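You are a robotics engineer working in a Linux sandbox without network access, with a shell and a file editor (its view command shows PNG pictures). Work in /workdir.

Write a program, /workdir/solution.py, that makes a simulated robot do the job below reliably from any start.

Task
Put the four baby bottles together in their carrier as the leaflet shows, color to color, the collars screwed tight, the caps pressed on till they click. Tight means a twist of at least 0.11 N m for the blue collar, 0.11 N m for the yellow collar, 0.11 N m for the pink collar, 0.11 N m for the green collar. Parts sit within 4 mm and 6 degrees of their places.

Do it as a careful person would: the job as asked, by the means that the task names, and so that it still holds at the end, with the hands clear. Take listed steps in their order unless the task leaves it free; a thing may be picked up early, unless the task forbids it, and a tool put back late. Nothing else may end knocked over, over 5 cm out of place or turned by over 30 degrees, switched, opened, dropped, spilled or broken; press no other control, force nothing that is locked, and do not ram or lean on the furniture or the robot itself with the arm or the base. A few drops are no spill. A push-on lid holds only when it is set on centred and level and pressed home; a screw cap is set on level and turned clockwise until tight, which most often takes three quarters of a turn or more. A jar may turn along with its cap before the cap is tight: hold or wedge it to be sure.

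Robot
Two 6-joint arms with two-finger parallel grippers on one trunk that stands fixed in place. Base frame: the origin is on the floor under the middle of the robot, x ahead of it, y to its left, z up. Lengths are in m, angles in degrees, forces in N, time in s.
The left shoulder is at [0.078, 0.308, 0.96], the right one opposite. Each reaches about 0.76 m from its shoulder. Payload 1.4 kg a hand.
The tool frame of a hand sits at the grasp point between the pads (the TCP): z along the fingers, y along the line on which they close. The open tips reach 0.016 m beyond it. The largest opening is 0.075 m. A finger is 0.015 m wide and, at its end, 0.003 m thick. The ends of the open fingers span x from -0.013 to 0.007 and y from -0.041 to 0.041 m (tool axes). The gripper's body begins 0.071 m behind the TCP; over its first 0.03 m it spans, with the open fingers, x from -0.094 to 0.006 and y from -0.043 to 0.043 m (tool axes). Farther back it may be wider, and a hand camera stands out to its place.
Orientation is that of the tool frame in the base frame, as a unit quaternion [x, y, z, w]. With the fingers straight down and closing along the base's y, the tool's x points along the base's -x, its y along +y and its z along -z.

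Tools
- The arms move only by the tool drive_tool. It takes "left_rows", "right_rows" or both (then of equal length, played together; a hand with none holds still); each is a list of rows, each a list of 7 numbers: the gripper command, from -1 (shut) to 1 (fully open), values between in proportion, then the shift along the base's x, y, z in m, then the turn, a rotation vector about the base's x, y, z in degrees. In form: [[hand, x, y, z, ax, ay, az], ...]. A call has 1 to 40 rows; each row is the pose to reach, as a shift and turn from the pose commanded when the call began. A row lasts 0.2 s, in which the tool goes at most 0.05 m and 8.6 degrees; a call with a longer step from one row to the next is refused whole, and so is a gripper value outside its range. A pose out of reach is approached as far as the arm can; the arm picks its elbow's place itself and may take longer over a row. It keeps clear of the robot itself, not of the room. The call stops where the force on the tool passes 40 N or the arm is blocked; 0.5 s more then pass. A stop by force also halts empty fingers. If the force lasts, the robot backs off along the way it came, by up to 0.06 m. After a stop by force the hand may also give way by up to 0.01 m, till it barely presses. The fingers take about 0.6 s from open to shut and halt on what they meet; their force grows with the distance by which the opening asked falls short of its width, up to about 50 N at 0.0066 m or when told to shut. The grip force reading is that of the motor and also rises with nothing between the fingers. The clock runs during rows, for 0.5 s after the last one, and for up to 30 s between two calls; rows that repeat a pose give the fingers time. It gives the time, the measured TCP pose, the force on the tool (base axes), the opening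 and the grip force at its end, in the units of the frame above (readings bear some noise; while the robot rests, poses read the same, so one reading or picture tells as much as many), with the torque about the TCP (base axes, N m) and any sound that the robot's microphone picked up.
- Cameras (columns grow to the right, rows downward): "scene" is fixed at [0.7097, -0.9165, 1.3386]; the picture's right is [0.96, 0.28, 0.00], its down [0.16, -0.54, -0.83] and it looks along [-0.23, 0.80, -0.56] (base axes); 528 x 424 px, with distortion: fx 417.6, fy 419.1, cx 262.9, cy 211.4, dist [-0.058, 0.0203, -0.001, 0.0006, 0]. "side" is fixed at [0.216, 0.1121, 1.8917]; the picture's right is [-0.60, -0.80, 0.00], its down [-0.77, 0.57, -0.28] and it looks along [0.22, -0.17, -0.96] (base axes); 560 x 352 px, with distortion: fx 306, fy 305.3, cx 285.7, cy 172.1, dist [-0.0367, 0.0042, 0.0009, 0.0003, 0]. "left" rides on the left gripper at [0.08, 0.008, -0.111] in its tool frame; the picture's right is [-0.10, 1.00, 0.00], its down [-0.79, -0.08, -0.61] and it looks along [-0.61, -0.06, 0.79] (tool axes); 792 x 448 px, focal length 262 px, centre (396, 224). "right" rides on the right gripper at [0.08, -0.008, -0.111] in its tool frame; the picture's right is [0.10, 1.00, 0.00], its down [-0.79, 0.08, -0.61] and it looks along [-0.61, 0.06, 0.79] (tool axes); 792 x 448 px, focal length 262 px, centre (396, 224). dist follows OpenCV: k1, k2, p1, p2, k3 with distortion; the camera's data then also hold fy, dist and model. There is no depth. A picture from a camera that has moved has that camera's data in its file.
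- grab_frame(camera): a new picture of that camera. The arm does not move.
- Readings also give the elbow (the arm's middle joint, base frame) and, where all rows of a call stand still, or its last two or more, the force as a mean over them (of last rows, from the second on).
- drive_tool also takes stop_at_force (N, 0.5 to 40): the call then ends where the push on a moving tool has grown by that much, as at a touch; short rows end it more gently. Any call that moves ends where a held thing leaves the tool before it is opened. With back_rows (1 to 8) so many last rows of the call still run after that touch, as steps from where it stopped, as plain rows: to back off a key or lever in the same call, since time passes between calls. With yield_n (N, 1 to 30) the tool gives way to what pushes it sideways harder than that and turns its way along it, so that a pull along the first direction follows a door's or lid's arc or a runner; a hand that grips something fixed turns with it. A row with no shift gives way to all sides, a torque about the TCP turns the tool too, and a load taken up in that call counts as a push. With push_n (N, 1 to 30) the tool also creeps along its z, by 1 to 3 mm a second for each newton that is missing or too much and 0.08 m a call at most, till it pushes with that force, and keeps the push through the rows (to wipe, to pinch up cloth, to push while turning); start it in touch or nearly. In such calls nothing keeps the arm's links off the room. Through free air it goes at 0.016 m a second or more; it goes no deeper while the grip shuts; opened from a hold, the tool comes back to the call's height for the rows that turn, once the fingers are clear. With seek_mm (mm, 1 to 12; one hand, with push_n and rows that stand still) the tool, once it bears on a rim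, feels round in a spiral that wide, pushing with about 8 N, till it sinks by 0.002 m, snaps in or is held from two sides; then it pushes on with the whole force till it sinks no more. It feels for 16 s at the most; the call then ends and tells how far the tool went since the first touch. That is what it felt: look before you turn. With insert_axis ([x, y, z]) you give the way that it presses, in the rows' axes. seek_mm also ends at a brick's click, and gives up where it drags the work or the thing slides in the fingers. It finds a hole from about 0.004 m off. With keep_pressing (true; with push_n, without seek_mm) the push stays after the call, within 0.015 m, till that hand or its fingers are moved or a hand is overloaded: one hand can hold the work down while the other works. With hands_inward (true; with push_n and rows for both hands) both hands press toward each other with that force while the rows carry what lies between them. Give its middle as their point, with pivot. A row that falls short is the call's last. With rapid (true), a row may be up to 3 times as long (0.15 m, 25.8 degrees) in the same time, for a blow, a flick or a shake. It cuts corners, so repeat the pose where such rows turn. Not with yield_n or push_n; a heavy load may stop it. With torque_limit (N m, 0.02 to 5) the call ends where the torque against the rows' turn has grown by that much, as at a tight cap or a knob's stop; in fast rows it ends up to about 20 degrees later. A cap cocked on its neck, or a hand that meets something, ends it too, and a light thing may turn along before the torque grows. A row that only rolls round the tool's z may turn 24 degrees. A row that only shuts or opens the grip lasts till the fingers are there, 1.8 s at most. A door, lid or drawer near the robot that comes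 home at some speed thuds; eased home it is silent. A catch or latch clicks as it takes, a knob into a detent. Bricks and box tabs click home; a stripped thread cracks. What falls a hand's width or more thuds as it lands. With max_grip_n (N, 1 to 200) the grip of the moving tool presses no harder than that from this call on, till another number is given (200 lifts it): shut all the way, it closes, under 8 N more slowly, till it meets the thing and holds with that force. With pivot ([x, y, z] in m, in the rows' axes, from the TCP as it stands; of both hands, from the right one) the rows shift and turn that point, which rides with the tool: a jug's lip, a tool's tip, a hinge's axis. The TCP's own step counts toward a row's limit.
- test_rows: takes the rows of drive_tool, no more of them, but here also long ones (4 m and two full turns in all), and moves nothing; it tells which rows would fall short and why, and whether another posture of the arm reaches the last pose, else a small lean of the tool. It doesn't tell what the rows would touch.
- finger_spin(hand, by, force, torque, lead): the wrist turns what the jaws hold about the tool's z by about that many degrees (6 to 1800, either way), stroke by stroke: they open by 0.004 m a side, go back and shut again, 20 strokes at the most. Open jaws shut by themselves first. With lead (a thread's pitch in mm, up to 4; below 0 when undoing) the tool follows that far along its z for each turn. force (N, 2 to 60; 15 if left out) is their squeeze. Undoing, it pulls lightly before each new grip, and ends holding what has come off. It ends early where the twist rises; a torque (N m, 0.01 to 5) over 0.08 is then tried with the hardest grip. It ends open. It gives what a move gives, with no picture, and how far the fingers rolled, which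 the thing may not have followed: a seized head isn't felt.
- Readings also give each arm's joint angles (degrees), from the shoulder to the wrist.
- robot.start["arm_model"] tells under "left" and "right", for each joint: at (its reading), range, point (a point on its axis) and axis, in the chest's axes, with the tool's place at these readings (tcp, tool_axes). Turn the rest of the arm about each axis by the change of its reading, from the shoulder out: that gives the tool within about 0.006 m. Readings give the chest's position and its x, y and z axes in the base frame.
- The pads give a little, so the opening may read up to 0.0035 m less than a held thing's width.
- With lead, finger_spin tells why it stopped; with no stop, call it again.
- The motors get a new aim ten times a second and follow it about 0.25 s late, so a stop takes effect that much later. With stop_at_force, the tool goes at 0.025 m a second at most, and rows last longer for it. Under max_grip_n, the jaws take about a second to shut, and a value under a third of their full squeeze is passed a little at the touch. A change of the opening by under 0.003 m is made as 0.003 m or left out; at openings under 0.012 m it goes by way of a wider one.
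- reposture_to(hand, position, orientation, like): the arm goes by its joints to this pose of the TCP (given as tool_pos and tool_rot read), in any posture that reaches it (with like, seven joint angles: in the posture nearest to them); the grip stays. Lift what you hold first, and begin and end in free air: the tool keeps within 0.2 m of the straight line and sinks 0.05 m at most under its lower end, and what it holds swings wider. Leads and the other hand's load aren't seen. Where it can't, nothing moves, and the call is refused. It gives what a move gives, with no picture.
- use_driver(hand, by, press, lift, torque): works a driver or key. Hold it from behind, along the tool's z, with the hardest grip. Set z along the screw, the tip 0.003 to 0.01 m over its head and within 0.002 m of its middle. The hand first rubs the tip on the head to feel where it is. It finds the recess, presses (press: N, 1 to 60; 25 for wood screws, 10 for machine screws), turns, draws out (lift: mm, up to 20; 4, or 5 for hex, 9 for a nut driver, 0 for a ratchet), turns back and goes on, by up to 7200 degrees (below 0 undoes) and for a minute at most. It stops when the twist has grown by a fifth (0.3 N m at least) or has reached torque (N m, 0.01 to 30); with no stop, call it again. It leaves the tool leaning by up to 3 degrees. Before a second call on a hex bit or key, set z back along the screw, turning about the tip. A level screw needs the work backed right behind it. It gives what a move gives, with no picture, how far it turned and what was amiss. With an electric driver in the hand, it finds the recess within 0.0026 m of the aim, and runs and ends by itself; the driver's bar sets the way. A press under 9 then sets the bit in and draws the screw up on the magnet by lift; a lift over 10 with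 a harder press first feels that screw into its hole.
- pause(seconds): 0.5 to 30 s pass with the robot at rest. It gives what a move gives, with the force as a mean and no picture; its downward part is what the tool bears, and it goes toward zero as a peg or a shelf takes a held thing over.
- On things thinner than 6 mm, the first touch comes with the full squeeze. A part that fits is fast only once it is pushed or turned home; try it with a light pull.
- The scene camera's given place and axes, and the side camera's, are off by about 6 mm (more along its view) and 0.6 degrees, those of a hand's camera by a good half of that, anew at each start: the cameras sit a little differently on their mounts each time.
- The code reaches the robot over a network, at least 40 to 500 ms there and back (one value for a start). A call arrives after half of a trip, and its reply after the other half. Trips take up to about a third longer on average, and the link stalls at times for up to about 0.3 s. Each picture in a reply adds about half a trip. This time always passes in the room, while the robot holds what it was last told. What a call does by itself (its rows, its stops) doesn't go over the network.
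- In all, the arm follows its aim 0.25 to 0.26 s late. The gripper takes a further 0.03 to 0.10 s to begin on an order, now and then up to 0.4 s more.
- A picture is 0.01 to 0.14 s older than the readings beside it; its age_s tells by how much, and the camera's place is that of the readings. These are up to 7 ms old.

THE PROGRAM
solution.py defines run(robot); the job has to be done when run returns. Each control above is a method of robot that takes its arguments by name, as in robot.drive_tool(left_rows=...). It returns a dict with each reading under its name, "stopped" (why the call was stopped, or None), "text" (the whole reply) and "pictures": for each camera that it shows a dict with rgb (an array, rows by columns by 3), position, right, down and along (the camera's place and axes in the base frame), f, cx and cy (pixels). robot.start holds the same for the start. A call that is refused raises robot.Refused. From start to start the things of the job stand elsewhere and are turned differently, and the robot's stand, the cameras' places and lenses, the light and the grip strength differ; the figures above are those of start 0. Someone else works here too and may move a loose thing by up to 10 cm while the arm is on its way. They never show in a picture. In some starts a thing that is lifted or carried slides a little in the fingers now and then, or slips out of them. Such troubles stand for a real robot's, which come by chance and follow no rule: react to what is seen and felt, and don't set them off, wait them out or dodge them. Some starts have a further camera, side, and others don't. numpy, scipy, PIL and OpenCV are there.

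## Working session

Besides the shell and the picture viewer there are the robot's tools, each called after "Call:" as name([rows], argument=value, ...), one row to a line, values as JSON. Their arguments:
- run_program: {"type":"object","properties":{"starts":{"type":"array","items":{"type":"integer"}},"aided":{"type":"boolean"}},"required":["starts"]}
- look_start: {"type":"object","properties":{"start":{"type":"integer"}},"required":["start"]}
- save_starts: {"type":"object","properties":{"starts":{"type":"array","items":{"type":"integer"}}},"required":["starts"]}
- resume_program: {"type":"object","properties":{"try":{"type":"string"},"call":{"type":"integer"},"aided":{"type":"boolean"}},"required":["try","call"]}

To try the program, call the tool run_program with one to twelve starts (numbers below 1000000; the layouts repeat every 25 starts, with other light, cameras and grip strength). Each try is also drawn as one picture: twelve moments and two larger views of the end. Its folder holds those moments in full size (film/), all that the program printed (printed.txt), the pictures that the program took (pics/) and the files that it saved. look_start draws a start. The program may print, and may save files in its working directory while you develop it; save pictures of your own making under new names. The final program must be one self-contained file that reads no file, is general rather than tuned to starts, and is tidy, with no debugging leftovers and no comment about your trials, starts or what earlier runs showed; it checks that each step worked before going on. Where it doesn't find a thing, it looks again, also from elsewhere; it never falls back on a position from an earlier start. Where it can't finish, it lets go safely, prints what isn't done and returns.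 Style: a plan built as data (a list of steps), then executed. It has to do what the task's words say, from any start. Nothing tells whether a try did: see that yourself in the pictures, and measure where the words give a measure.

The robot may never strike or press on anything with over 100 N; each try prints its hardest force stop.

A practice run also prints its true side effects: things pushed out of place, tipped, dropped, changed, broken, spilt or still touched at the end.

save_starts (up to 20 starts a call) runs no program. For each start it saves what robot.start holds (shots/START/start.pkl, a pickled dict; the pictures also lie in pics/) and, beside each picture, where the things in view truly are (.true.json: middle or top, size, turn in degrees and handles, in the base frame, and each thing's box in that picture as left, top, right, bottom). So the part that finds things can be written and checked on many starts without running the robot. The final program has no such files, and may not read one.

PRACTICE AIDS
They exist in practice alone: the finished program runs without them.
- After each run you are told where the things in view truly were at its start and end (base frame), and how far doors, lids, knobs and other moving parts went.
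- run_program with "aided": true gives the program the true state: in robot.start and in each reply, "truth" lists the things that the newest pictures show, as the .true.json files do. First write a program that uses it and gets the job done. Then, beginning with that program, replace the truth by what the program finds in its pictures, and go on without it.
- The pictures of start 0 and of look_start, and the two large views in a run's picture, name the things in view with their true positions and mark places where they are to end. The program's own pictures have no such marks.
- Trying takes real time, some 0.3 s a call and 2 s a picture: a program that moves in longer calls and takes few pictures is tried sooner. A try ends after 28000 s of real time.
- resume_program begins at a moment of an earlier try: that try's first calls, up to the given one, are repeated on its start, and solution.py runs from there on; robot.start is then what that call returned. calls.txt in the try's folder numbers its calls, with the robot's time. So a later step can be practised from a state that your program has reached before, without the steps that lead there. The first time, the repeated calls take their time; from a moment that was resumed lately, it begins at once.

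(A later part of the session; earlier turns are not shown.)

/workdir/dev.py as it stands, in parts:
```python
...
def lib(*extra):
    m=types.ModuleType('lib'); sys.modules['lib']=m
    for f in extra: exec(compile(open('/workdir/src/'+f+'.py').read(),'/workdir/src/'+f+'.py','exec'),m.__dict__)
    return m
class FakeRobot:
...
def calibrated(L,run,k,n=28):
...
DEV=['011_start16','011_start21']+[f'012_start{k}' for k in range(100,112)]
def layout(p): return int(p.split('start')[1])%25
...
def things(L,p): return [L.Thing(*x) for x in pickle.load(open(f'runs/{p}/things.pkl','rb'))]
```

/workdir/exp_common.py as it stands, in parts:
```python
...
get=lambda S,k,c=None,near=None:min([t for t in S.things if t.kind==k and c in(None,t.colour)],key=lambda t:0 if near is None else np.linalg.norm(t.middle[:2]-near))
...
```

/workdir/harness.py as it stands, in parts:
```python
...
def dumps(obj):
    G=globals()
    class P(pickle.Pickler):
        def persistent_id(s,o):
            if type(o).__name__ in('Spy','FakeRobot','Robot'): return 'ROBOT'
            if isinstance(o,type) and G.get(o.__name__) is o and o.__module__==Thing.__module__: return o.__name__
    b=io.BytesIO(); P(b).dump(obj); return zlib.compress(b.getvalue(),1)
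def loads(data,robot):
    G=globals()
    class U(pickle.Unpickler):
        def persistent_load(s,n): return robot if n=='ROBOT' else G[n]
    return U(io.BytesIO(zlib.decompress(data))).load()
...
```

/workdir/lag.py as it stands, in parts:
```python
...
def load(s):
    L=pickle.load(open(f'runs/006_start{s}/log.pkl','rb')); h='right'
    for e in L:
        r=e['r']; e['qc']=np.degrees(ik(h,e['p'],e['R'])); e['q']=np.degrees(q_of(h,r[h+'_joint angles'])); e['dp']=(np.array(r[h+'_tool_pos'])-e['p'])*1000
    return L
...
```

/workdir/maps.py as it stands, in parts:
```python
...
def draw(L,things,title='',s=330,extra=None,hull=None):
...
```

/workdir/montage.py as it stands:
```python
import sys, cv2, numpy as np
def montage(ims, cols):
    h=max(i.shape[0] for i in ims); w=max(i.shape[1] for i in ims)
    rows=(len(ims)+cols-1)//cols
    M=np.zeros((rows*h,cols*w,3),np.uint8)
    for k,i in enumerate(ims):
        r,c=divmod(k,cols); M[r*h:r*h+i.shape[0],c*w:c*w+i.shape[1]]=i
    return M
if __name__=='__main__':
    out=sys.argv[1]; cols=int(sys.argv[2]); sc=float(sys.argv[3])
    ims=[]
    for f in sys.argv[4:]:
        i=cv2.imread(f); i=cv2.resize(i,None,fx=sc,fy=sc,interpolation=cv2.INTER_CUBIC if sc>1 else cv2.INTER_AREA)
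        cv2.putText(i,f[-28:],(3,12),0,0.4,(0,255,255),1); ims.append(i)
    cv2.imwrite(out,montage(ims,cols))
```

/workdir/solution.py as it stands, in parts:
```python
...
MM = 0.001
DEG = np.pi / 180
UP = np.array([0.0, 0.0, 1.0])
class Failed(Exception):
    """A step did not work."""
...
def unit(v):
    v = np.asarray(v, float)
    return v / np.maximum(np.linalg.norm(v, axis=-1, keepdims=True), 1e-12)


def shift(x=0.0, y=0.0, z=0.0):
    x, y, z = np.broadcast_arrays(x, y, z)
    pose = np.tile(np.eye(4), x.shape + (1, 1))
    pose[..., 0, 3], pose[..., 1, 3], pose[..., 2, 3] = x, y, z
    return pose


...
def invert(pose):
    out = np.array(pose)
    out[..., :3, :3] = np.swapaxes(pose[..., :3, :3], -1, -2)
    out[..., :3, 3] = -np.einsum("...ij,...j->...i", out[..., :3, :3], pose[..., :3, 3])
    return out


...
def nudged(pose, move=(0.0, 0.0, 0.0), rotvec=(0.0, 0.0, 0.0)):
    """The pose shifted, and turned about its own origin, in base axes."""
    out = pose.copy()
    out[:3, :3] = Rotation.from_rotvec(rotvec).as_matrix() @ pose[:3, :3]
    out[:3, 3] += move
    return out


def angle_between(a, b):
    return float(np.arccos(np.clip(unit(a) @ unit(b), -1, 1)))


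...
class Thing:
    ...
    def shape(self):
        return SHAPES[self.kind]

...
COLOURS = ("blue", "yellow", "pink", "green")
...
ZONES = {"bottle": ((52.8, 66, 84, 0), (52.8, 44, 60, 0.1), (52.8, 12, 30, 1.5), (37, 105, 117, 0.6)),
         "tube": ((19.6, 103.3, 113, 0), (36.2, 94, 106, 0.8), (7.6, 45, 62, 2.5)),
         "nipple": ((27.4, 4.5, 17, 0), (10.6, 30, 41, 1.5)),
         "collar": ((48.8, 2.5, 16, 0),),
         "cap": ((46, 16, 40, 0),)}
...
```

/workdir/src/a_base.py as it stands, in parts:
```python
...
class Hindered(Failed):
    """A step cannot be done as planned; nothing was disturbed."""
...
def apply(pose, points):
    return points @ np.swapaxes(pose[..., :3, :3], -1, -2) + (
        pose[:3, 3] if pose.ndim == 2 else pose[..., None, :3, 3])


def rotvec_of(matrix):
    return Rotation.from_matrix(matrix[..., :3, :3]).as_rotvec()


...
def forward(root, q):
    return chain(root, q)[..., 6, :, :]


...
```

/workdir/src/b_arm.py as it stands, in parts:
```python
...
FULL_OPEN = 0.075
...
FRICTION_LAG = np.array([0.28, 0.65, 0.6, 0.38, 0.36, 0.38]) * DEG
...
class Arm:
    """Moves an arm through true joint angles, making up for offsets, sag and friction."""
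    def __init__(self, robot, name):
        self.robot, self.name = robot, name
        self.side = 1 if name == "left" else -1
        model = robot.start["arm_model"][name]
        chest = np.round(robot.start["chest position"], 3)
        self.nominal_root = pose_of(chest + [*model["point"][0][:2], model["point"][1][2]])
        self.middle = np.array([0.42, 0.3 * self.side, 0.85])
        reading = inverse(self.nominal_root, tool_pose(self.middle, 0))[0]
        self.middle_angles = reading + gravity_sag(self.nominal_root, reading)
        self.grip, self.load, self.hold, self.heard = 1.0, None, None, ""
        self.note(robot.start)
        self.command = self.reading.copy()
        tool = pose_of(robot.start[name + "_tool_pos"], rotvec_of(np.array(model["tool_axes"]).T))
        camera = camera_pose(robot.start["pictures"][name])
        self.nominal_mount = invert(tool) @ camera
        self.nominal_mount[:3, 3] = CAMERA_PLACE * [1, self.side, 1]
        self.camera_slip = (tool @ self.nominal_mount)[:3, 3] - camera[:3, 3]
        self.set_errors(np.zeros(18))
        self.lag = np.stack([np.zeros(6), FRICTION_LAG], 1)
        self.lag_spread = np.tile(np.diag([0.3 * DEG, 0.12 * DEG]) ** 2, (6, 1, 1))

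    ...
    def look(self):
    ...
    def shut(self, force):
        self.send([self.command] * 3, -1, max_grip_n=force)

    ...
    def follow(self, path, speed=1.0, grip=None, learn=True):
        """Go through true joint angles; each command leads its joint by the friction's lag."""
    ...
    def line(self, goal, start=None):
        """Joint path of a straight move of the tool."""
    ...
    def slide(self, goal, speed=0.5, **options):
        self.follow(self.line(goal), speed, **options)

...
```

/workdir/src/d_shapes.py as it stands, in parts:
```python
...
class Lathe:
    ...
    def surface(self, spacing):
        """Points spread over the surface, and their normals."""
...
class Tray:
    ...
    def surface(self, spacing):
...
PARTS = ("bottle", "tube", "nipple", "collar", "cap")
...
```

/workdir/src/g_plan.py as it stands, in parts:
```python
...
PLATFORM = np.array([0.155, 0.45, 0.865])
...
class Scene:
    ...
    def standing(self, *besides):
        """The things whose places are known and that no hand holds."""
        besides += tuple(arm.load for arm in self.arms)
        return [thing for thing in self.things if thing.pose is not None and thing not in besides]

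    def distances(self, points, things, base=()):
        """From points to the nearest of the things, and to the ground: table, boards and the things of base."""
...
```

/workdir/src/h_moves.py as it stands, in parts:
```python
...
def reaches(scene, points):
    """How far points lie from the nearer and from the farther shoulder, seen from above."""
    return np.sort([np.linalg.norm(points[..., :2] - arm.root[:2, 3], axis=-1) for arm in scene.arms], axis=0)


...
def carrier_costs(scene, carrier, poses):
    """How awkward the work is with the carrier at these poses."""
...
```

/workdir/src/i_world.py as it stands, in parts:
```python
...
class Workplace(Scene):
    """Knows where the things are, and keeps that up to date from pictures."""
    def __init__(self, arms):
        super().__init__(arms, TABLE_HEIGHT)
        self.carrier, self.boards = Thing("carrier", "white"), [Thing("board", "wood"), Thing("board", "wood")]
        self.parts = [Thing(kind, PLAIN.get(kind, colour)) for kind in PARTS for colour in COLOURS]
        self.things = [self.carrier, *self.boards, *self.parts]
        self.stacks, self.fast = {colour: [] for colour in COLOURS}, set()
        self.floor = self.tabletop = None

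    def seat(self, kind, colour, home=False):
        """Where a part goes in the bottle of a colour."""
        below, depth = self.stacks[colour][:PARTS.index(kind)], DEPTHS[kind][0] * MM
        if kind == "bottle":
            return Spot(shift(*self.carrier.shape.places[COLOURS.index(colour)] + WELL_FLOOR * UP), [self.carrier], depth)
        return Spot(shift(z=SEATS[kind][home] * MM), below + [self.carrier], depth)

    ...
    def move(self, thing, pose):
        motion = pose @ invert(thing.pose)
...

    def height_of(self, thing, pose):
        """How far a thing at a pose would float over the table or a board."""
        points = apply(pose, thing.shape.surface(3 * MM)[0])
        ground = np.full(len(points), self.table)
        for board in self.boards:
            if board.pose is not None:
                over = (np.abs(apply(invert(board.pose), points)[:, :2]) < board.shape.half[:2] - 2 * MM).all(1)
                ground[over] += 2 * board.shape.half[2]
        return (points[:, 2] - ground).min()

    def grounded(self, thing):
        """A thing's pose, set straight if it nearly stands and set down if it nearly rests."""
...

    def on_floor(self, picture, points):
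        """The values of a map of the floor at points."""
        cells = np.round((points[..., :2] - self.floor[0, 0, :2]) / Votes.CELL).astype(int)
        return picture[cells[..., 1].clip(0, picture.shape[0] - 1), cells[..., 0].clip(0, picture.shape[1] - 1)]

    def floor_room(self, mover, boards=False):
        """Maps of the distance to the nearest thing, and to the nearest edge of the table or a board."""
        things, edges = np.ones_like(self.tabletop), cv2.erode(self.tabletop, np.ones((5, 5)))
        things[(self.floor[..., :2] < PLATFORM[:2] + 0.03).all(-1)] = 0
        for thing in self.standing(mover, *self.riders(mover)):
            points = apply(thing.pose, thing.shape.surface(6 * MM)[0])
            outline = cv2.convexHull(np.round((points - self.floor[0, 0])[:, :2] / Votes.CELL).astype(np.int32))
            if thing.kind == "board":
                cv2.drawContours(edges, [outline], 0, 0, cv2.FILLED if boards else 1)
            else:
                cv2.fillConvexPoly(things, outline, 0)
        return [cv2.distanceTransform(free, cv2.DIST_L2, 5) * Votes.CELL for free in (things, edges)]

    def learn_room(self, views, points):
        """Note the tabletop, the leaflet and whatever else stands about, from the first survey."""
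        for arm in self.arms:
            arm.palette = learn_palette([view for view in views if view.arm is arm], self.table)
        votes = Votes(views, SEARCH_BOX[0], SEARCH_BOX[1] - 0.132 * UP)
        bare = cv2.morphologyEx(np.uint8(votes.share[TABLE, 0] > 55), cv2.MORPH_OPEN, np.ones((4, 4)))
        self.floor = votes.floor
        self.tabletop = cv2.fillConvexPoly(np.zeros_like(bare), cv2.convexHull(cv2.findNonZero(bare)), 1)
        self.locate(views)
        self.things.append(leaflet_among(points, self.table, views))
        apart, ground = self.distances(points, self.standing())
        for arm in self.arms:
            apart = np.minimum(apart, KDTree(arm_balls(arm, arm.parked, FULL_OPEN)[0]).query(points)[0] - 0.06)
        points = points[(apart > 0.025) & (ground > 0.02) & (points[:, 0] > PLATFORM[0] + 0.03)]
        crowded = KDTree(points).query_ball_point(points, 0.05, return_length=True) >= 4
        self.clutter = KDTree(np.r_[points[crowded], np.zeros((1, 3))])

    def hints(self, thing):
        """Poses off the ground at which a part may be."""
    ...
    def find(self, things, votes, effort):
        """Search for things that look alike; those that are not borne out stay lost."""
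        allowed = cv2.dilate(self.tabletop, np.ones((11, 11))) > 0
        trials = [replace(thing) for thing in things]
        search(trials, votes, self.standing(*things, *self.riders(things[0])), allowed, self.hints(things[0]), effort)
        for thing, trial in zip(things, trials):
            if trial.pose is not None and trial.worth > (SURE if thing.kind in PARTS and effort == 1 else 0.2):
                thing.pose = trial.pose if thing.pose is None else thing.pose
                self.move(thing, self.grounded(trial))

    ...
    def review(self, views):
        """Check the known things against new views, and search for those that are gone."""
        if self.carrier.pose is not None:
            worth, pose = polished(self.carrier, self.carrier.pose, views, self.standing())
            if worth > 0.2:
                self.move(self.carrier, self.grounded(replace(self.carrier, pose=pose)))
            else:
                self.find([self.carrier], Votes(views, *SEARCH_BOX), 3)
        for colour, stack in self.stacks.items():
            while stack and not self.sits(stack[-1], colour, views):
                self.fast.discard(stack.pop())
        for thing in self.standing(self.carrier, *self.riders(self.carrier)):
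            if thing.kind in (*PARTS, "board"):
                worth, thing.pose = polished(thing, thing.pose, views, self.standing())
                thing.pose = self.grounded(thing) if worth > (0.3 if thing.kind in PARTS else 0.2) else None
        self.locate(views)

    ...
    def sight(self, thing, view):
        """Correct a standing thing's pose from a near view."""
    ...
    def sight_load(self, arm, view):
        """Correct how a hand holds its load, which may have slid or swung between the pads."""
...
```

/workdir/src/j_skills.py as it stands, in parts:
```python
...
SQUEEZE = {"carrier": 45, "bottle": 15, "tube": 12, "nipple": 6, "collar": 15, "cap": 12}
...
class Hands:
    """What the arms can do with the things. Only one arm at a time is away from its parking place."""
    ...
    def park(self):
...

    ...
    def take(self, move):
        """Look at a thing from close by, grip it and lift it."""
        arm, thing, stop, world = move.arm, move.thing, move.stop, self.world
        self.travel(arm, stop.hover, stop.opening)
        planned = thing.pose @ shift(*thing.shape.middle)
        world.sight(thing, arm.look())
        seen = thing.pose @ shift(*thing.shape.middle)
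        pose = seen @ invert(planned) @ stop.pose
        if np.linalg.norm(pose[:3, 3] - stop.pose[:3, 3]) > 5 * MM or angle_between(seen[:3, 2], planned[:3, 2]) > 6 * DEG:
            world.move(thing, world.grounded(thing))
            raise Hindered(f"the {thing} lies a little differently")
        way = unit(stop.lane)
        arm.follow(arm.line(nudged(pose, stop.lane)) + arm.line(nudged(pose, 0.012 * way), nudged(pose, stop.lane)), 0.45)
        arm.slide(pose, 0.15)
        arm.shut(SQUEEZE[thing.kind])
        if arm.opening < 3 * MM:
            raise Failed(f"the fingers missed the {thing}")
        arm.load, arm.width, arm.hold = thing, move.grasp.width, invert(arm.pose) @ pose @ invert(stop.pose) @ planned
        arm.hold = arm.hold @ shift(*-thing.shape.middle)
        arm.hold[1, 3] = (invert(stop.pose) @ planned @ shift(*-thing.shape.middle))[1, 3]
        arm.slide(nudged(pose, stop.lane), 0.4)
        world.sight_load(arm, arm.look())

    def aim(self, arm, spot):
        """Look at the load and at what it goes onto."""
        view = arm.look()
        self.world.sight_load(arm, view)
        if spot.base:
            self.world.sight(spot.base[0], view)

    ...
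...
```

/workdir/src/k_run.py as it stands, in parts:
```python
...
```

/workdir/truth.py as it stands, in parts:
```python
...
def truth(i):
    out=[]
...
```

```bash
        self.lay(move.arm, spot)
        self.world.sight(move.thing, move.arm.look())
        self.world.move(move.thing, self.world.grounded(move.thing))

    def fetch(self, kind, colour):
        """Stand the carrier where both arms work on it well."""
        world = self.world
        if world.carrier.pose is None:
            raise Failed("the carrier is not to be seen")
        present = carrier_costs(world, world.carrier, world.carrier.pose[None])[0]
        for cost, spot in carrier_spots(world, world.carrier):
            move = cheapest_move(world, [world.carrier], spot, self.margin) if cost < present - 1.5 else None
            if move:
                return self.shunt(move, spot)
        if present > 8:
            raise Hindered("the carrier cannot be brought within reach")

    def put(self, kind, colour):
        """Put a part on its seat, if need be after laying it down in a handier way."""
        world, seat = self.world, self.world.seat(kind, colour)
        parts = [part for part in world.loose(kind, colour) if part.pose is not None]
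        if not parts:
            raise Failed(f"no {kind} for the {colour} bottle is to be seen")
        move = cheapest_move(world, parts, seat, self.margin)
        if move is None or move.cost > 7:
            options = (option for part in parts for option in islice(shunts(world, part, seat, self.margin), 8))
            first, spot, onward = min(options, key=lambda option: option[0].cost + min(option[2], 20),
                                      default=(None, None, None))
            if first and (move is None or max(first.cost, onward) < move.cost - 1.5):
                self.shunt(first, spot)
                move = cheapest_move(world, [first.thing], seat, self.margin)
        if move is None:
            raise Hindered(f"no grasp brings the {kind} to the {colour} bottle")
        self.take(move)
        self.lay(move.arm, seat)
        view = move.arm.look()
        world.sight(seat.base[0], view)
        if not world.sits(move.thing, colour, [view]):
            raise Failed(f"the {move.thing} does not sit right")
        world.stacks[colour].append(move.thing)

    def stroke(self, collar, colour):
        """The arm, and the tool's poses on the bottle, for the longest clockwise turn of a collar."""
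        world, options = self.world, []
        stack = world.stacks[colour]
        for arm, lean in product(self.arms, (0, 7.5, 15, 22.5)):
            grip = leaning(lean, (SEATS["collar"][1] - 1 + 5.9 * np.sin(lean * DEG)) * MM)
            poses = turn(2, -np.arange(60) * 6 * DEG) @ grip
            q, room = arm.solve(stack[0].pose @ poses)
            clear, ground = world.clearance(arm, q, 0.06, collar, stack)
            good = (room > 3 * DEG) & (np.minimum(clear, ground) > self.margin - 3 * MM)
            good &= arm.solve(stack[0].pose @ shift(z=0.03) @ poses)[1] > 0
            runs = [np.logical_and.accumulate(np.roll(good, -first)).sum() for first in range(60)]
            options.append((max(runs) - lean / 2, arm, np.roll(poses, -np.argmax(runs), 0)[:max(runs)]))
        _, arm, poses = max(options, key=itemgetter(0))
        if len(poses) < 7:
            raise Hindered(f"no hand has room to turn the {collar}")
        return arm, poses

    def screw(self, kind, colour):
        """Turn a collar till it is tight; pushing down, and at last sideways, keeps the bottle from turning along."""
        world = self.world
        bottle, collar = world.stacks[colour][0], world.stacks[colour][PARTS.index(kind)]
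        arm, poses = self.stroke(collar, colour)
        hover = self.over(arm, collar, bottle, poses[len(poses) // 2:][:1], 0.06)
        poses, push = bottle.pose @ poses, -20 * UP
        arm.slide(poses[len(poses) // 2], 0.3)
        arm.follow(arm.solve(poses[len(poses) // 2::-1])[0])
        wedge = world.carrier.pose[:3, 0] * np.sign((world.carrier.middle - bottle.middle) @ world.carrier.pose[:3, 0])
        turned, idle, twist = 0.0, [], 0.0
        while twist < TIGHT and turned < 2.5 * THREAD:
            arm.shut(30)
            arm.bear(poses[[0] * 4], np.outer([0.35, 0.7, 1, 1], push))
            twists = []
            for first in range(0, len(poses) - 1, 6):
                part = poses[first:first + 7]
                late = turned > THREAD + 60 * DEG
                push = -28 * UP + 6 * wedge if late else -20 * UP
                arm.bear(np.r_[part, part[-1:]], push)
                turned += 6 * DEG * (len(part) - 1)
                (twists if late else idle).append(arm.moment[2])
                twist = np.mean(twists[-3:]) - np.median(idle[:10]) if len(twists) >= 3 else 0.0
                if twist >= TIGHT:
                    break
            arm.bear(part[[-1] * 4], np.outer([0.65, 0.3, 0, 0], push))
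            arm.open_to(0.06)
            back = poses[:first + len(part)][::-1] if twist < TIGHT else None
            if back is not None and turned < 2.5 * THREAD:
                arm.follow(arm.solve(back)[0])
        here = first + len(part) - 1
        way = np.linspace(here, len(poses) // 2, abs(here - len(poses) // 2) + 1).astype(int)
        arm.follow(arm.solve(poses[way])[0])
        arm.slide(nudged(poses[way[-1]], hover), 0.4)
        self.confirm(arm, collar, colour, twist >= TIGHT)

    def over(self, arm, part, bottle, poses, opening):
        """Come to hover over a part on a bottle, and look; returns the lane."""
        spot = Spot(invert(bottle.pose) @ part.pose, [bottle, *self.world.riders(bottle), self.world.carrier])
        for lane in (0.07, 0.06, 0.05, 0.04, 0.03):
            if arm.solve(nudged(bottle.pose @ poses[0], lane * UP))[1] > 0:
                break
        self.travel(arm, nudged(bottle.pose @ poses[0], lane * UP), opening)
        self.world.sight(bottle, arm.look())
        return lane * UP

    def confirm(self, arm, part, colour, felt):
        """Note a part as fast if it was felt or heard to be and is seen at home."""
        world, view = self.world, arm.look()
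        world.fast.add(part)
        part.pose = world.seat(part.kind, colour, True).pose
        world.sight(world.stacks[colour][0], view)
        if not (felt and world.sits(part, colour, [view])):
            world.fast.discard(part)
            part.pose = world.seat(part.kind, colour).pose
            raise Hindered(f"the {part} is not fast")

    def press(self, kind, colour):
        """Press on the middle of a cap with the fingertips till it clicks."""
        world, options = self.world, []
        bottle, cap = world.stacks[colour][0], world.stacks[colour][PARTS.index(kind)]
        for arm, lean in product(self.arms, np.arange(0, 38, 7.5)):
            poses = (shift(z=SEATS["cap"][0] * MM + cap.shape.height) @ SPINS @ turn(1, np.pi - lean * DEG)
                     @ shift(-6 * MM * (lean > 0), 0, -16.5 * MM))
            costs = np.maximum(*(reach_costs(world, arm, bottle.pose @ shift(z=z) @ poses)[1] for z in (0, 0.03)))
            clear = world.clearance(arm, arm.solve(bottle.pose @ poses)[0], 0.01, cap, world.stacks[colour])[0]
            costs += (lean / 30) ** 2 + np.where(clear > self.margin, 0, np.inf)
            options.append((costs.min(), arm, poses[costs.argmin()]))
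        cost, arm, pose = min(options, key=itemgetter(0))
        if np.isinf(cost):
            raise Hindered(f"no hand has room to press the {cap}")
        hover = self.over(arm, cap, bottle, pose[None], 0.03)
        pose = bottle.pose @ pose
        arm.slide(nudged(pose, 8 * MM * UP), 0.35, grip=grip_for(0.01))
        arm.slide(pose, 0.1)
        arm.heard = ""
        for force in (22, 31):
            if not arm.heard:
                arm.bear(np.array([pose] * 8), np.outer(np.minimum(np.linspace(0.3, 1.3, 8), 1), -force * UP))
        arm.bear(np.array([pose] * 4), np.outer([14, 7, 0, 0], -UP))
        arm.slide(nudged(pose, hover), 0.35, grip=grip_for(0.06))
        self.confirm(arm, cap, colour, "snap" in arm.heard or "click" in arm.heard)


STIR = np.linspace(0, 2 * np.pi, 9)
E
cat > src/k_run.py <<'E'


# ---------------------------------------------------------------- the plan

@dataclass(frozen=True)
class Step:
    """A skill of Hands and what it is used on."""
    action: str
    kind: str
    colour: str

    def __str__(self):
        return f"{self.action} the {self.kind}" + (f" ({self.colour})" if self.colour else "")


# The leaflet's order. Within one kind of part the colours may come in any order.
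PLAN = [Step("fetch", "carrier", "")] + [
    Step(action, kind, colour)
    for kind, actions in (("bottle", ["put"]), ("tube", ["put"]), ("nipple", ["put"]),
                          ("collar", ["put", "screw"]), ("cap", ["put", "press"]))
    for colour in COLOURS for action in actions]
TRIES = 8


def state_of(step, hands):
    """Whether a step is "done", "ready" or still "waiting" for an earlier one."""
    world = hands.world
    if step.action == "fetch":
        return "done" if hands.fetched else "ready"
    stack, place = world.stacks[step.colour], PARTS.index(step.kind)
    if step.action != "put":
        return "waiting" if len(stack) <= place else "done" if stack[place] in world.fast else "ready"
    if len(stack) > place:
        return "done"
    return "ready" if len(stack) == place and (step.kind != "cap" or stack[-1] in world.fast) else "waiting"


def work(hands):
    """Take the steps in their order; one that fails is tried again after the others of its kind."""
    failures, refusals = Counter(), Counter()
    while due := [step for step in PLAN if state_of(step, hands) == "ready" and failures[step] < TRIES]:
        step = min((step for step in due if step.kind == due[0].kind), key=failures.__getitem__)
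        hands.margin = MARGINS[min(failures[step], len(MARGINS) - 1)]
        try:
            getattr(hands, step.action)(step.kind, step.colour)
            hands.fetched = True
        except Failed as trouble:
            print(f"{step}: {trouble}")
            failures[step] += 1
            if not isinstance(trouble, Hindered) or any(arm.load for arm in hands.arms):
                hands.recover()


def run(robot):
    hands = Hands(robot)
    hands.fetched = False
    try:
        hands.get_ready()
        work(hands)
        hands.park()
    except (Failed, robot.Refused) as trouble:
        print(f"Giving up: {trouble}")
    undone = [str(step) for step in PLAN if state_of(step, hands) != "done"]
    print("Not done: " + "; ".join(undone) if undone else "All four bottles are put together.")
E
sed -i 's/^from dataclasses import/from contextlib import suppress\nfrom dataclasses import/' src/a_base.py; head -20 src/a_base.py
```

```text
"""Assemble four baby bottles in their carrier with two arms and their hand cameras."""

from collections import Counter
from contextlib import suppress
from dataclasses import dataclass, field, replace
from functools import cache
from itertools import combinations, groupby, islice, product
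from operator import attrgetter, itemgetter

import cv2
import numpy as np
from scipy.cluster.hierarchy import DisjointSet
from scipy.linalg import block_diag
from scipy.ndimage import gaussian_filter
from scipy.spatial import ConvexHull, KDTree
from scipy.spatial.transform import Rotation

cv2.setNumThreads(1)

MM = 0.001
```

```bash
cd /workdir; python - <<'E'
def sub(f,a,b,n=1):
    s=open(f).read(); assert s.count(a)>=1,(f,a); open(f,'w').write(s.replace(a,b) if n==0 else s.replace(a,b,n))
f='src/j_skills.py'
s=open(f).read()
i=s.index('        planned = thing.pose @ shift(*thing.shape.middle)'); j=s.index('    def aim(self')
s=s[:i]+'''        hold, axis = invert(stop.pose) @ thing.pose, thing.pose[:3, 2].copy()
        world.sight(thing, arm.look())
        pose = thing.pose @ invert(hold)
        if np.linalg.norm(pose[:3, 3] - stop.pose[:3, 3]) > 5 * MM or angle_between(thing.pose[:3, 2], axis) > 6 * DEG:
            world.move(thing, world.grounded(thing))
            raise Hindered(f"the {thing} lies a little differently")
        hover, near = nudged(pose, stop.lane), nudged(pose, 0.012 * unit(stop.lane))
        arm.follow(arm.line(hover) + arm.line(near, hover), 0.45)
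        arm.slide(pose, 0.15)
        arm.shut(SQUEEZE[thing.kind])
        if arm.opening < 3 * MM:
            raise Failed(f"the fingers missed the {thing}")
        arm.load, arm.width = thing, move.grasp.width
        arm.hold = shift(*(invert(arm.pose) @ pose)[:3, 3] * [1, 0, 1]) @ hold
        arm.slide(hover, 0.4)
        world.sight_load(arm, arm.look())

'''+s[j:]
open(f,'w').write(s)
sub('src/b_arm.py','self.grip, self.load, self.hold, self.heard = 1.0, None, None, ""','self.grip, self.heard = 1.0, ""\n        self.load = self.hold = self.width = None')
E
cat > build.py <<'E'
"""build.py final | dev [RUN CALL]"""
import sys,base64,pickle,os
MODS=[m[:-3] for m in sorted(os.listdir('src')) if m[1]=='_' and m.endswith('.py')]
if __name__=='__main__':
    s=''.join(open(f'src/{m}.py').read() for m in MODS)
    if sys.argv[1]!='final':
        s+=open('harness.py').read()
        if len(sys.argv)>2:
            C=pickle.load(open(f'runs/{sys.argv[2]}/ckpt.pkl','rb')); n=int(sys.argv[3])
            s+='\nRESUME=(%d,base64.b64decode(%r))\n'%(n,base64.b64encode(C[n]))
        else: s+='\nRESUME=None\n'
        s+=open(sys.argv[1]+'.py').read()
    open('solution.py','w').write(s)
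E
cat > t30.py <<'E'
"""world of each dev survey -> runs/*/world.pkl"""
from dev import *
from build import MODS
L=lib(*MODS,'debug'); from lib import *
exec(open('harness.py').read(),L.__dict__)
from truth import truth
for p in sys.argv[1:]:
    p=DEV[int(p)]; t0=time.time()
    A,V,X=calibrated(L,p,layout(p)); V=V[:28]; T=truth(layout(p)); W=Workplace(A); W.learn_room(V,X); s=''
    for th in W.things:
        if th.pose is None: s+=f' {th} NONE'; continue
        c=[y for y in T if th.kind in y['name'].split()[-1] and (th.colour not in COLOURS or th.colour in y['name'])]
        if c:
            y=min(c,key=lambda y:np.linalg.norm(th.middle-y['centre'])); d=(th.middle-y['centre'])[:2 if th.kind=='carrier' else 3]; dt=th.tilt/DEG-y['tilt']
            if np.linalg.norm(d)>.004 or abs(dt)>3: s+=f' {th.kind}(!{np.round(d*1e3)} t{th.tilt/DEG:.0f}/{y["tilt"]})'
    C=W.clutter.data[:-1]; r=reaches(W,C)[0]
    print(p[-3:],f'{time.time()-t0:.0f}s',s,'clutter',len(C),C[r<.8][:4].tolist() and np.round(C[r<.8][:6],2).tolist(),flush=True); open(f'runs/{p}/world.pkl','wb').write(L.dumps(W))
E
export OMP_NUM_THREADS=1; (python t30.py 0 1 2 3 4 5 6 > tmp/o1 2>&1 &); python t30.py 7 8 9 10 11 12 13 > tmp/o2 2>&1; sleep 20; cat tmp/o1 tmp/o2
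```

```text
t16 31s  clutter 273 [[0.55, -0.63, 0.77], [0.48, -0.65, 0.77], [0.55, -0.64, 0.77], [0.55, -0.64, 0.77], [0.54, -0.6, 0.77], [0.45, -0.69, 0.77]]
t21 29s  clutter 246 [[0.5, -0.58, 0.77], [0.51, -0.55, 0.77], [0.52, -0.6, 0.77], [0.53, -0.63, 0.77], [0.61, -0.64, 0.77], [0.6, -0.58, 0.77]]
100 41s  bottle(![-1.  0. -5.] t92/90) nipple(![-3.  2.  2.] t9/0) clutter 182 [[0.55, -0.74, 0.77], [0.65, -0.74, 0.77], [0.64, -0.74, 0.77], [0.65, -0.74, 0.77], [0.63, -0.73, 0.77], [0.65, -0.73, 0.77]]
101 56s  clutter 302 [[0.65, 0.82, 0.79], [0.54, -0.66, 0.77], [0.61, -0.74, 0.77], [0.56, -0.64, 0.76], [0.63, -0.66, 0.77], [0.53, -0.66, 0.77]]
102 42s  clutter 199 [[0.6, 0.77, 0.79], [0.61, 0.75, 0.79], [0.61, 0.74, 0.79], [0.6, 0.72, 0.79], [0.61, 0.71, 0.79], [0.6, 0.71, 0.79]]
103 32s  clutter 143 [[0.75, -0.55, 0.78], [0.74, -0.55, 0.77], [0.55, -0.6, 0.77], [0.77, -0.54, 0.76], [0.56, -0.55, 0.77], [0.55, -0.56, 0.77]]
104 36s  clutter 202 [[0.45, -0.74, 0.77], [0.45, -0.74, 0.77], [0.47, -0.73, 0.77], [0.46, -0.72, 0.77], [0.54, -0.75, 0.77], [0.55, -0.73, 0.77]]
105 30s  clutter 195 [[0.6, 0.86, 0.79], [0.64, 0.84, 0.81], [0.59, 0.79, 0.79], [0.6, 0.85, 0.79], [0.61, 0.84, 0.79], [0.6, 0.83, 0.79]]
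106 46s  nipple(![-2.  2.  2.] t9/17) clutter 84 []
107 48s  tube(![-2.  1.  3.] t86/82) clutter 217 [[0.66, 0.56, 0.79], [0.66, 0.57, 0.79], [0.67, 0.57, 0.8], [0.66, 0.58, 0.79], [0.66, 0.59, 0.79], [0.67, 0.77, 0.79]]
108 32s  clutter 269 [[0.66, 0.82, 0.79], [0.65, 0.81, 0.79], [0.65, 0.82, 0.79], [0.68, 0.78, 0.81], [0.64, 0.79, 0.79], [0.66, 0.76, 0.79]]
109 32s  clutter 292 [[0.68, 0.78, 0.81], [0.65, 0.77, 0.79], [0.66, 0.77, 0.79], [0.66, 0.76, 0.79], [0.66, -0.5, 0.76], [0.46, -0.5, 0.77]]
110 39s  clutter 255 [[0.69, -0.51, 0.77], [0.72, -0.49, 0.76], [0.6, -0.55, 0.77], [0.49, -0.5, 0.76], [0.51, -0.5, 0.77], [0.61, -0.5, 0.77]]
111 34s  nipple(![-3.  4. -2.] t23/0) clutter 161 [[0.68, -0.76, 0.77], [0.67, -0.78, 0.78], [0.5, -0.77, 0.77], [0.51, -0.77, 0.77], [0.52, -0.77, 0.77], [0.53, -0.77, 0.77]]
```

```bash
cd /workdir; python - <<'E'
def sub(f,a,b,n=1):
    s=open(f).read(); assert s.count(a)>=1,(f,a); open(f,'w').write(s.replace(a,b) if n==0 else s.replace(a,b,n))
f='src/i_world.py'
s=open(f).read()
i=s.index('    def height_of'); j=s.index('    def on_floor')
s=s[:i]+'''    def ground_under(self, points):
        """The height of the table or a board under points."""
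        ground = np.full(len(points), self.table)
        for board in self.boards:
            if board.pose is not None:
                over = (np.abs(apply(invert(board.pose), points)[:, :2]) < board.shape.half[:2]).all(1)
                ground[over] += 2 * board.shape.half[2]
        return ground

    def height_of(self, thing, pose):
        """How far a thing at a pose would float over the ground."""
        points = apply(pose, thing.shape.surface(3 * MM)[0])
        return (points[:, 2] - self.ground_under(points)).min() if thing.kind in PARTS else pose[2, 3] - self.table

    def grounded(self, thing):
        """A thing's pose, put right by how it can rest: set down if it nearly does, and straight on flat ground."""
        pose, middle = thing.pose, shift(*thing.shape.middle)
        points = apply(pose, thing.shape.surface(6 * MM)[0])
        propped = thing.kind in PARTS and (np.ptp(self.ground_under(points)) > 0
                                           or self.distances(points, self.standing(thing))[0].min() < 2 * MM)
        change = min((tilt * DEG - thing.tilt for tilt in (0, LYING.get(thing.kind, 0), 180)), key=abs)
        if abs(change) * thing.shape.reach < (1.5 if propped else 12) * MM:
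            pose = nudged(pose @ middle, rotvec=change * unit(np.cross(UP, pose[:3, 2]))) @ invert(middle)
        height = self.height_of(thing, pose)
        return nudged(pose, -height * UP) if -0.012 < height < (0.004 if propped else 0.008) else pose

'''+s[j:]
open(f,'w').write(s)
sub(f,'''        things[(self.floor[..., :2] < PLATFORM[:2] + 0.03).all(-1)] = 0
''','''        things[(np.abs(self.floor[..., :2]) < PLATFORM[:2] + 0.03).all(-1) | self.cluttered] = 0
''')
sub(f,'''        self.clutter = KDTree(np.r_[points[crowded], np.zeros((1, 3))])
''','''        self.clutter = KDTree(np.r_[points[crowded], np.zeros((1, 3))])
        self.cluttered = self.clutter.query(self.floor + 0.03 * UP, distance_upper_bound=0.04)[0] < 1
''')
sub(f,'self.floor = self.tabletop = None','self.floor = self.tabletop = self.cluttered = None')
sub(f,'self.move(thing, self.grounded(trial))','self.move(thing, trial.pose)\n                self.move(thing, self.grounded(thing))')
sub(f,'''                self.move(self.carrier, self.grounded(replace(self.carrier, pose=pose)))''','''                self.move(self.carrier, pose)
                self.move(self.carrier, self.grounded(self.carrier))''')
E
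cat > dry.py <<'E'
"""kinematic dry run over dev worlds: dry.py [-v] idx..."""
from dev import *
from build import MODS
import io,contextlib
L=lib(*MODS,'debug'); from lib import *
exec(open('harness.py').read(),L.__dict__)
VERB='-v' in sys.argv; G=types.SimpleNamespace(t=0,calls=0,looks=0,s='',width=0,turn=0)
def send(a,commands,grips=None,**o):
    grips=np.broadcast_to(a.grip if grips is None else grips,len(commands)); G.t+=.2*len(commands)+.9; G.calls+=1
    P=forward(a.nominal_root,np.array([a.command,*commands]))
    assert np.linalg.norm(np.diff(P[:,:3,3],axis=0),axis=1).max()<.05 and np.linalg.norm(rotvec_of(P[1:]@invert(P[:-1])),axis=1).max()<8.6*DEG
    for c in commands: a.reading=np.clip(a.reading,c-FRICTION_LAG,c+FRICTION_LAG)
    a.command=np.array(commands[-1]); a.grip=float(grips[-1]); a.opening=G.width if a.grip==-1 else (a.grip+1)/2*FULL_OPEN
Arm.send=send
def look(a): G.looks+=1; G.t+=.3
Arm.look=look
_bear=Arm.bear
def bear(a,P,F):
    _bear(a,P,0*np.asarray(F)); a.moment=np.array([0,0,.3 if np.linalg.norm(np.reshape(F,(-1,3))[-1])>25 else .05]); a.heard='snap'
Arm.bear=bear
Workplace.sight=Workplace.sight_load=Workplace.review=lambda *a:None
def sits(w,part,colour,views): part.pose=w.seat(part.kind,colour,part in w.fast).pose; return True
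Workplace.sits=sits
Hands.survey=lambda h:h.park()
_take=Hands.take
def take(h,m):
    G.width=m.grasp.width; lean=np.arctan2(m.grasp.pose[0,2],-m.grasp.pose[2,2])/DEG
    G.s+=f' {m.thing.kind[:3]}{m.arm.name[0].upper()}{m.cost:.1f}'+(f'/{lean:.0f}°' if abs(lean)>20 else '')+(f'/w{m.grasp.width*1e3:.0f}' if m.thing.kind in ZONES and abs(m.grasp.width*1e3-ZONES[m.thing.kind][0][0])>1 else ''); _take(h,m)
Hands.take=take
_shunt=Hands.shunt
def shunt(h,m,spot): G.s+=' ['; _shunt(h,m,spot); G.s+=f' ->{spot.pose[0,3]:.2f},{spot.pose[1,3]:.2f} t{m.thing.tilt/DEG:.0f}]'
Hands.shunt=shunt
_stroke=Hands.stroke
def stroke(h,*a): o=_stroke(h,*a); G.width=.048; G.s+=f' S{o[0].name[0].upper()}{len(o[1])*6}'; return o
Hands.stroke=stroke
def pr(*a): G.s+=' !!'+' '.join(map(str,a))+'!!'
L.print=pr
def setup(p):
    r=FakeRobot(layout(p)); r.Refused=ZeroDivisionError; W=L.loads(open(f'runs/{p}/world.pkl','rb').read(),r); h=Hands(r); h.arms=W.arms; h.world=W; h.fetched=False
    W.cluttered=W.clutter.query(W.floor+.03*UP,distance_upper_bound=.04)[0]<1
    for a in h.arms:
        a.reading=a.parked-a.offset; a.command=a.reading.copy(); a.moment=np.zeros(3)
    for t in W.parts: t.pose=W.grounded(t)
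    return h
if __name__=='__main__':
  from maps import draw
  import cv2
  for i in [int(x) for x in sys.argv[1:] if x[0]!='-']:
    p=DEV[i]; h=setup(p); W=h.world; G.t=G.calls=G.looks=0; G.s=''; t0=time.time()
    im=[draw(L,W.things,str(layout(p)))]
    if '-c' in sys.argv:
        c0=carrier_costs(W,W.carrier,W.carrier.pose[None])[0]
        try: h.fetch('carrier','')
        except Failed as e: pr(e)
        G.s+=f' cost {c0:.1f}->{carrier_costs(W,W.carrier,W.carrier.pose[None])[0]:.1f} {reaches(W,apply(W.carrier.pose,W.carrier.shape.places))}'.replace('\n','')
        cv2.imwrite(f'tmp/m{i:02d}.png',draw(L,W.things,str(layout(p))))
    else:
        try: work(h)
        except Exception as e:
            import traceback; traceback.print_exc()
    print(f'L{layout(p)} cpu{time.time()-t0:.0f} t{G.t:.0f} calls{G.calls} looks{G.looks}:',G.s,flush=True)
E
export OMP_NUM_THREADS=1; (python dry.py -c 0 1 2 3 4 5 6 > tmp/o1 2>&1 &); python dry.py -c 7 8 9 10 11 12 13 > tmp/o2 2>&1; sleep 5; cat tmp/o1 tmp/o2; python montage.py tmp/a.png 3 1 tmp/m??.png
```

```text
L16 cpu0 t23 calls10 looks4:  [ carL0.5 ->0.33,0.01 t0] cost 8.5->0.0 [[0.29 0.36 0.4  0.38] [0.49 0.44 0.44 0.51]]
L21 cpu1 t24 calls10 looks4:  [ carL0.6 ->0.36,0.03 t0] cost 47.4->0.7 [[0.34 0.41 0.42 0.41] [0.49 0.45 0.48 0.56]]
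L0 cpu0 t24 calls10 looks4:  [ carL0.6 ->0.36,-0.06 t0] cost 54.6->0.4 [[0.32 0.36 0.42 0.38] [0.57 0.5  0.44 0.48]]
L1 cpu0 t24 calls10 looks4:  [ carL0.5 ->0.31,-0.03 t0] cost 17.0->0.1 [[0.28 0.34 0.39 0.34] [0.52 0.45 0.4  0.46]]
L2 cpu0 t0 calls0 looks0:  cost 1.4->1.4 [[0.43 0.38 0.35 0.33] [0.56 0.49 0.41 0.35]]
L3 cpu2 t25 calls10 looks4:  [ carR0.8 ->0.44,0.03 t0] cost 27.4->4.8 [[0.39 0.46 0.45 0.45] [0.48 0.46 0.54 0.62]]
L4 cpu0 t24 calls10 looks4:  [ carR0.5 ->0.36,-0.04 t0] cost 9.5->0.5 [[0.34 0.38 0.38 0.4 ] [0.39 0.42 0.5  0.58]]
L5 cpu0 t22 calls10 looks4:  [ carL0.5 ->0.35,0.13 t0] cost 4.1->1.0 [[0.27 0.3  0.36 0.42] [0.62 0.56 0.5  0.45]]
L6 cpu0 t23 calls10 looks4:  [ carR0.5 ->0.37,-0.04 t0] cost 40.4->0.9 [[0.37 0.42 0.37 0.34] [0.48 0.43 0.49 0.56]]
L7 cpu0 t0 calls0 looks0:  cost 1.1->1.1 [[0.41 0.4  0.37 0.36] [0.44 0.48 0.56 0.63]]
L8 cpu0 t0 calls0 looks0:  cost 1.3->1.3 [[0.36 0.37 0.39 0.42] [0.41 0.5  0.58 0.66]]
L9 cpu0 t24 calls10 looks4:  [ carL0.6 ->0.34,0.09 t0] cost 6.0->0.3 [[0.28 0.32 0.38 0.4 ] [0.57 0.51 0.45 0.45]]
L10 cpu1 t23 calls10 looks4:  [ carL0.6 ->0.39,0.09 t0] cost 24.3->1.0 [[0.41 0.4  0.4  0.4 ] [0.64 0.55 0.47 0.42]]
L11 cpu0 t24 calls10 looks4:  [ carR0.6 ->0.33,-0.10 t0] cost 36.0->0.6 [[0.29 0.31 0.35 0.36] [0.58 0.51 0.43 0.41]]
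```

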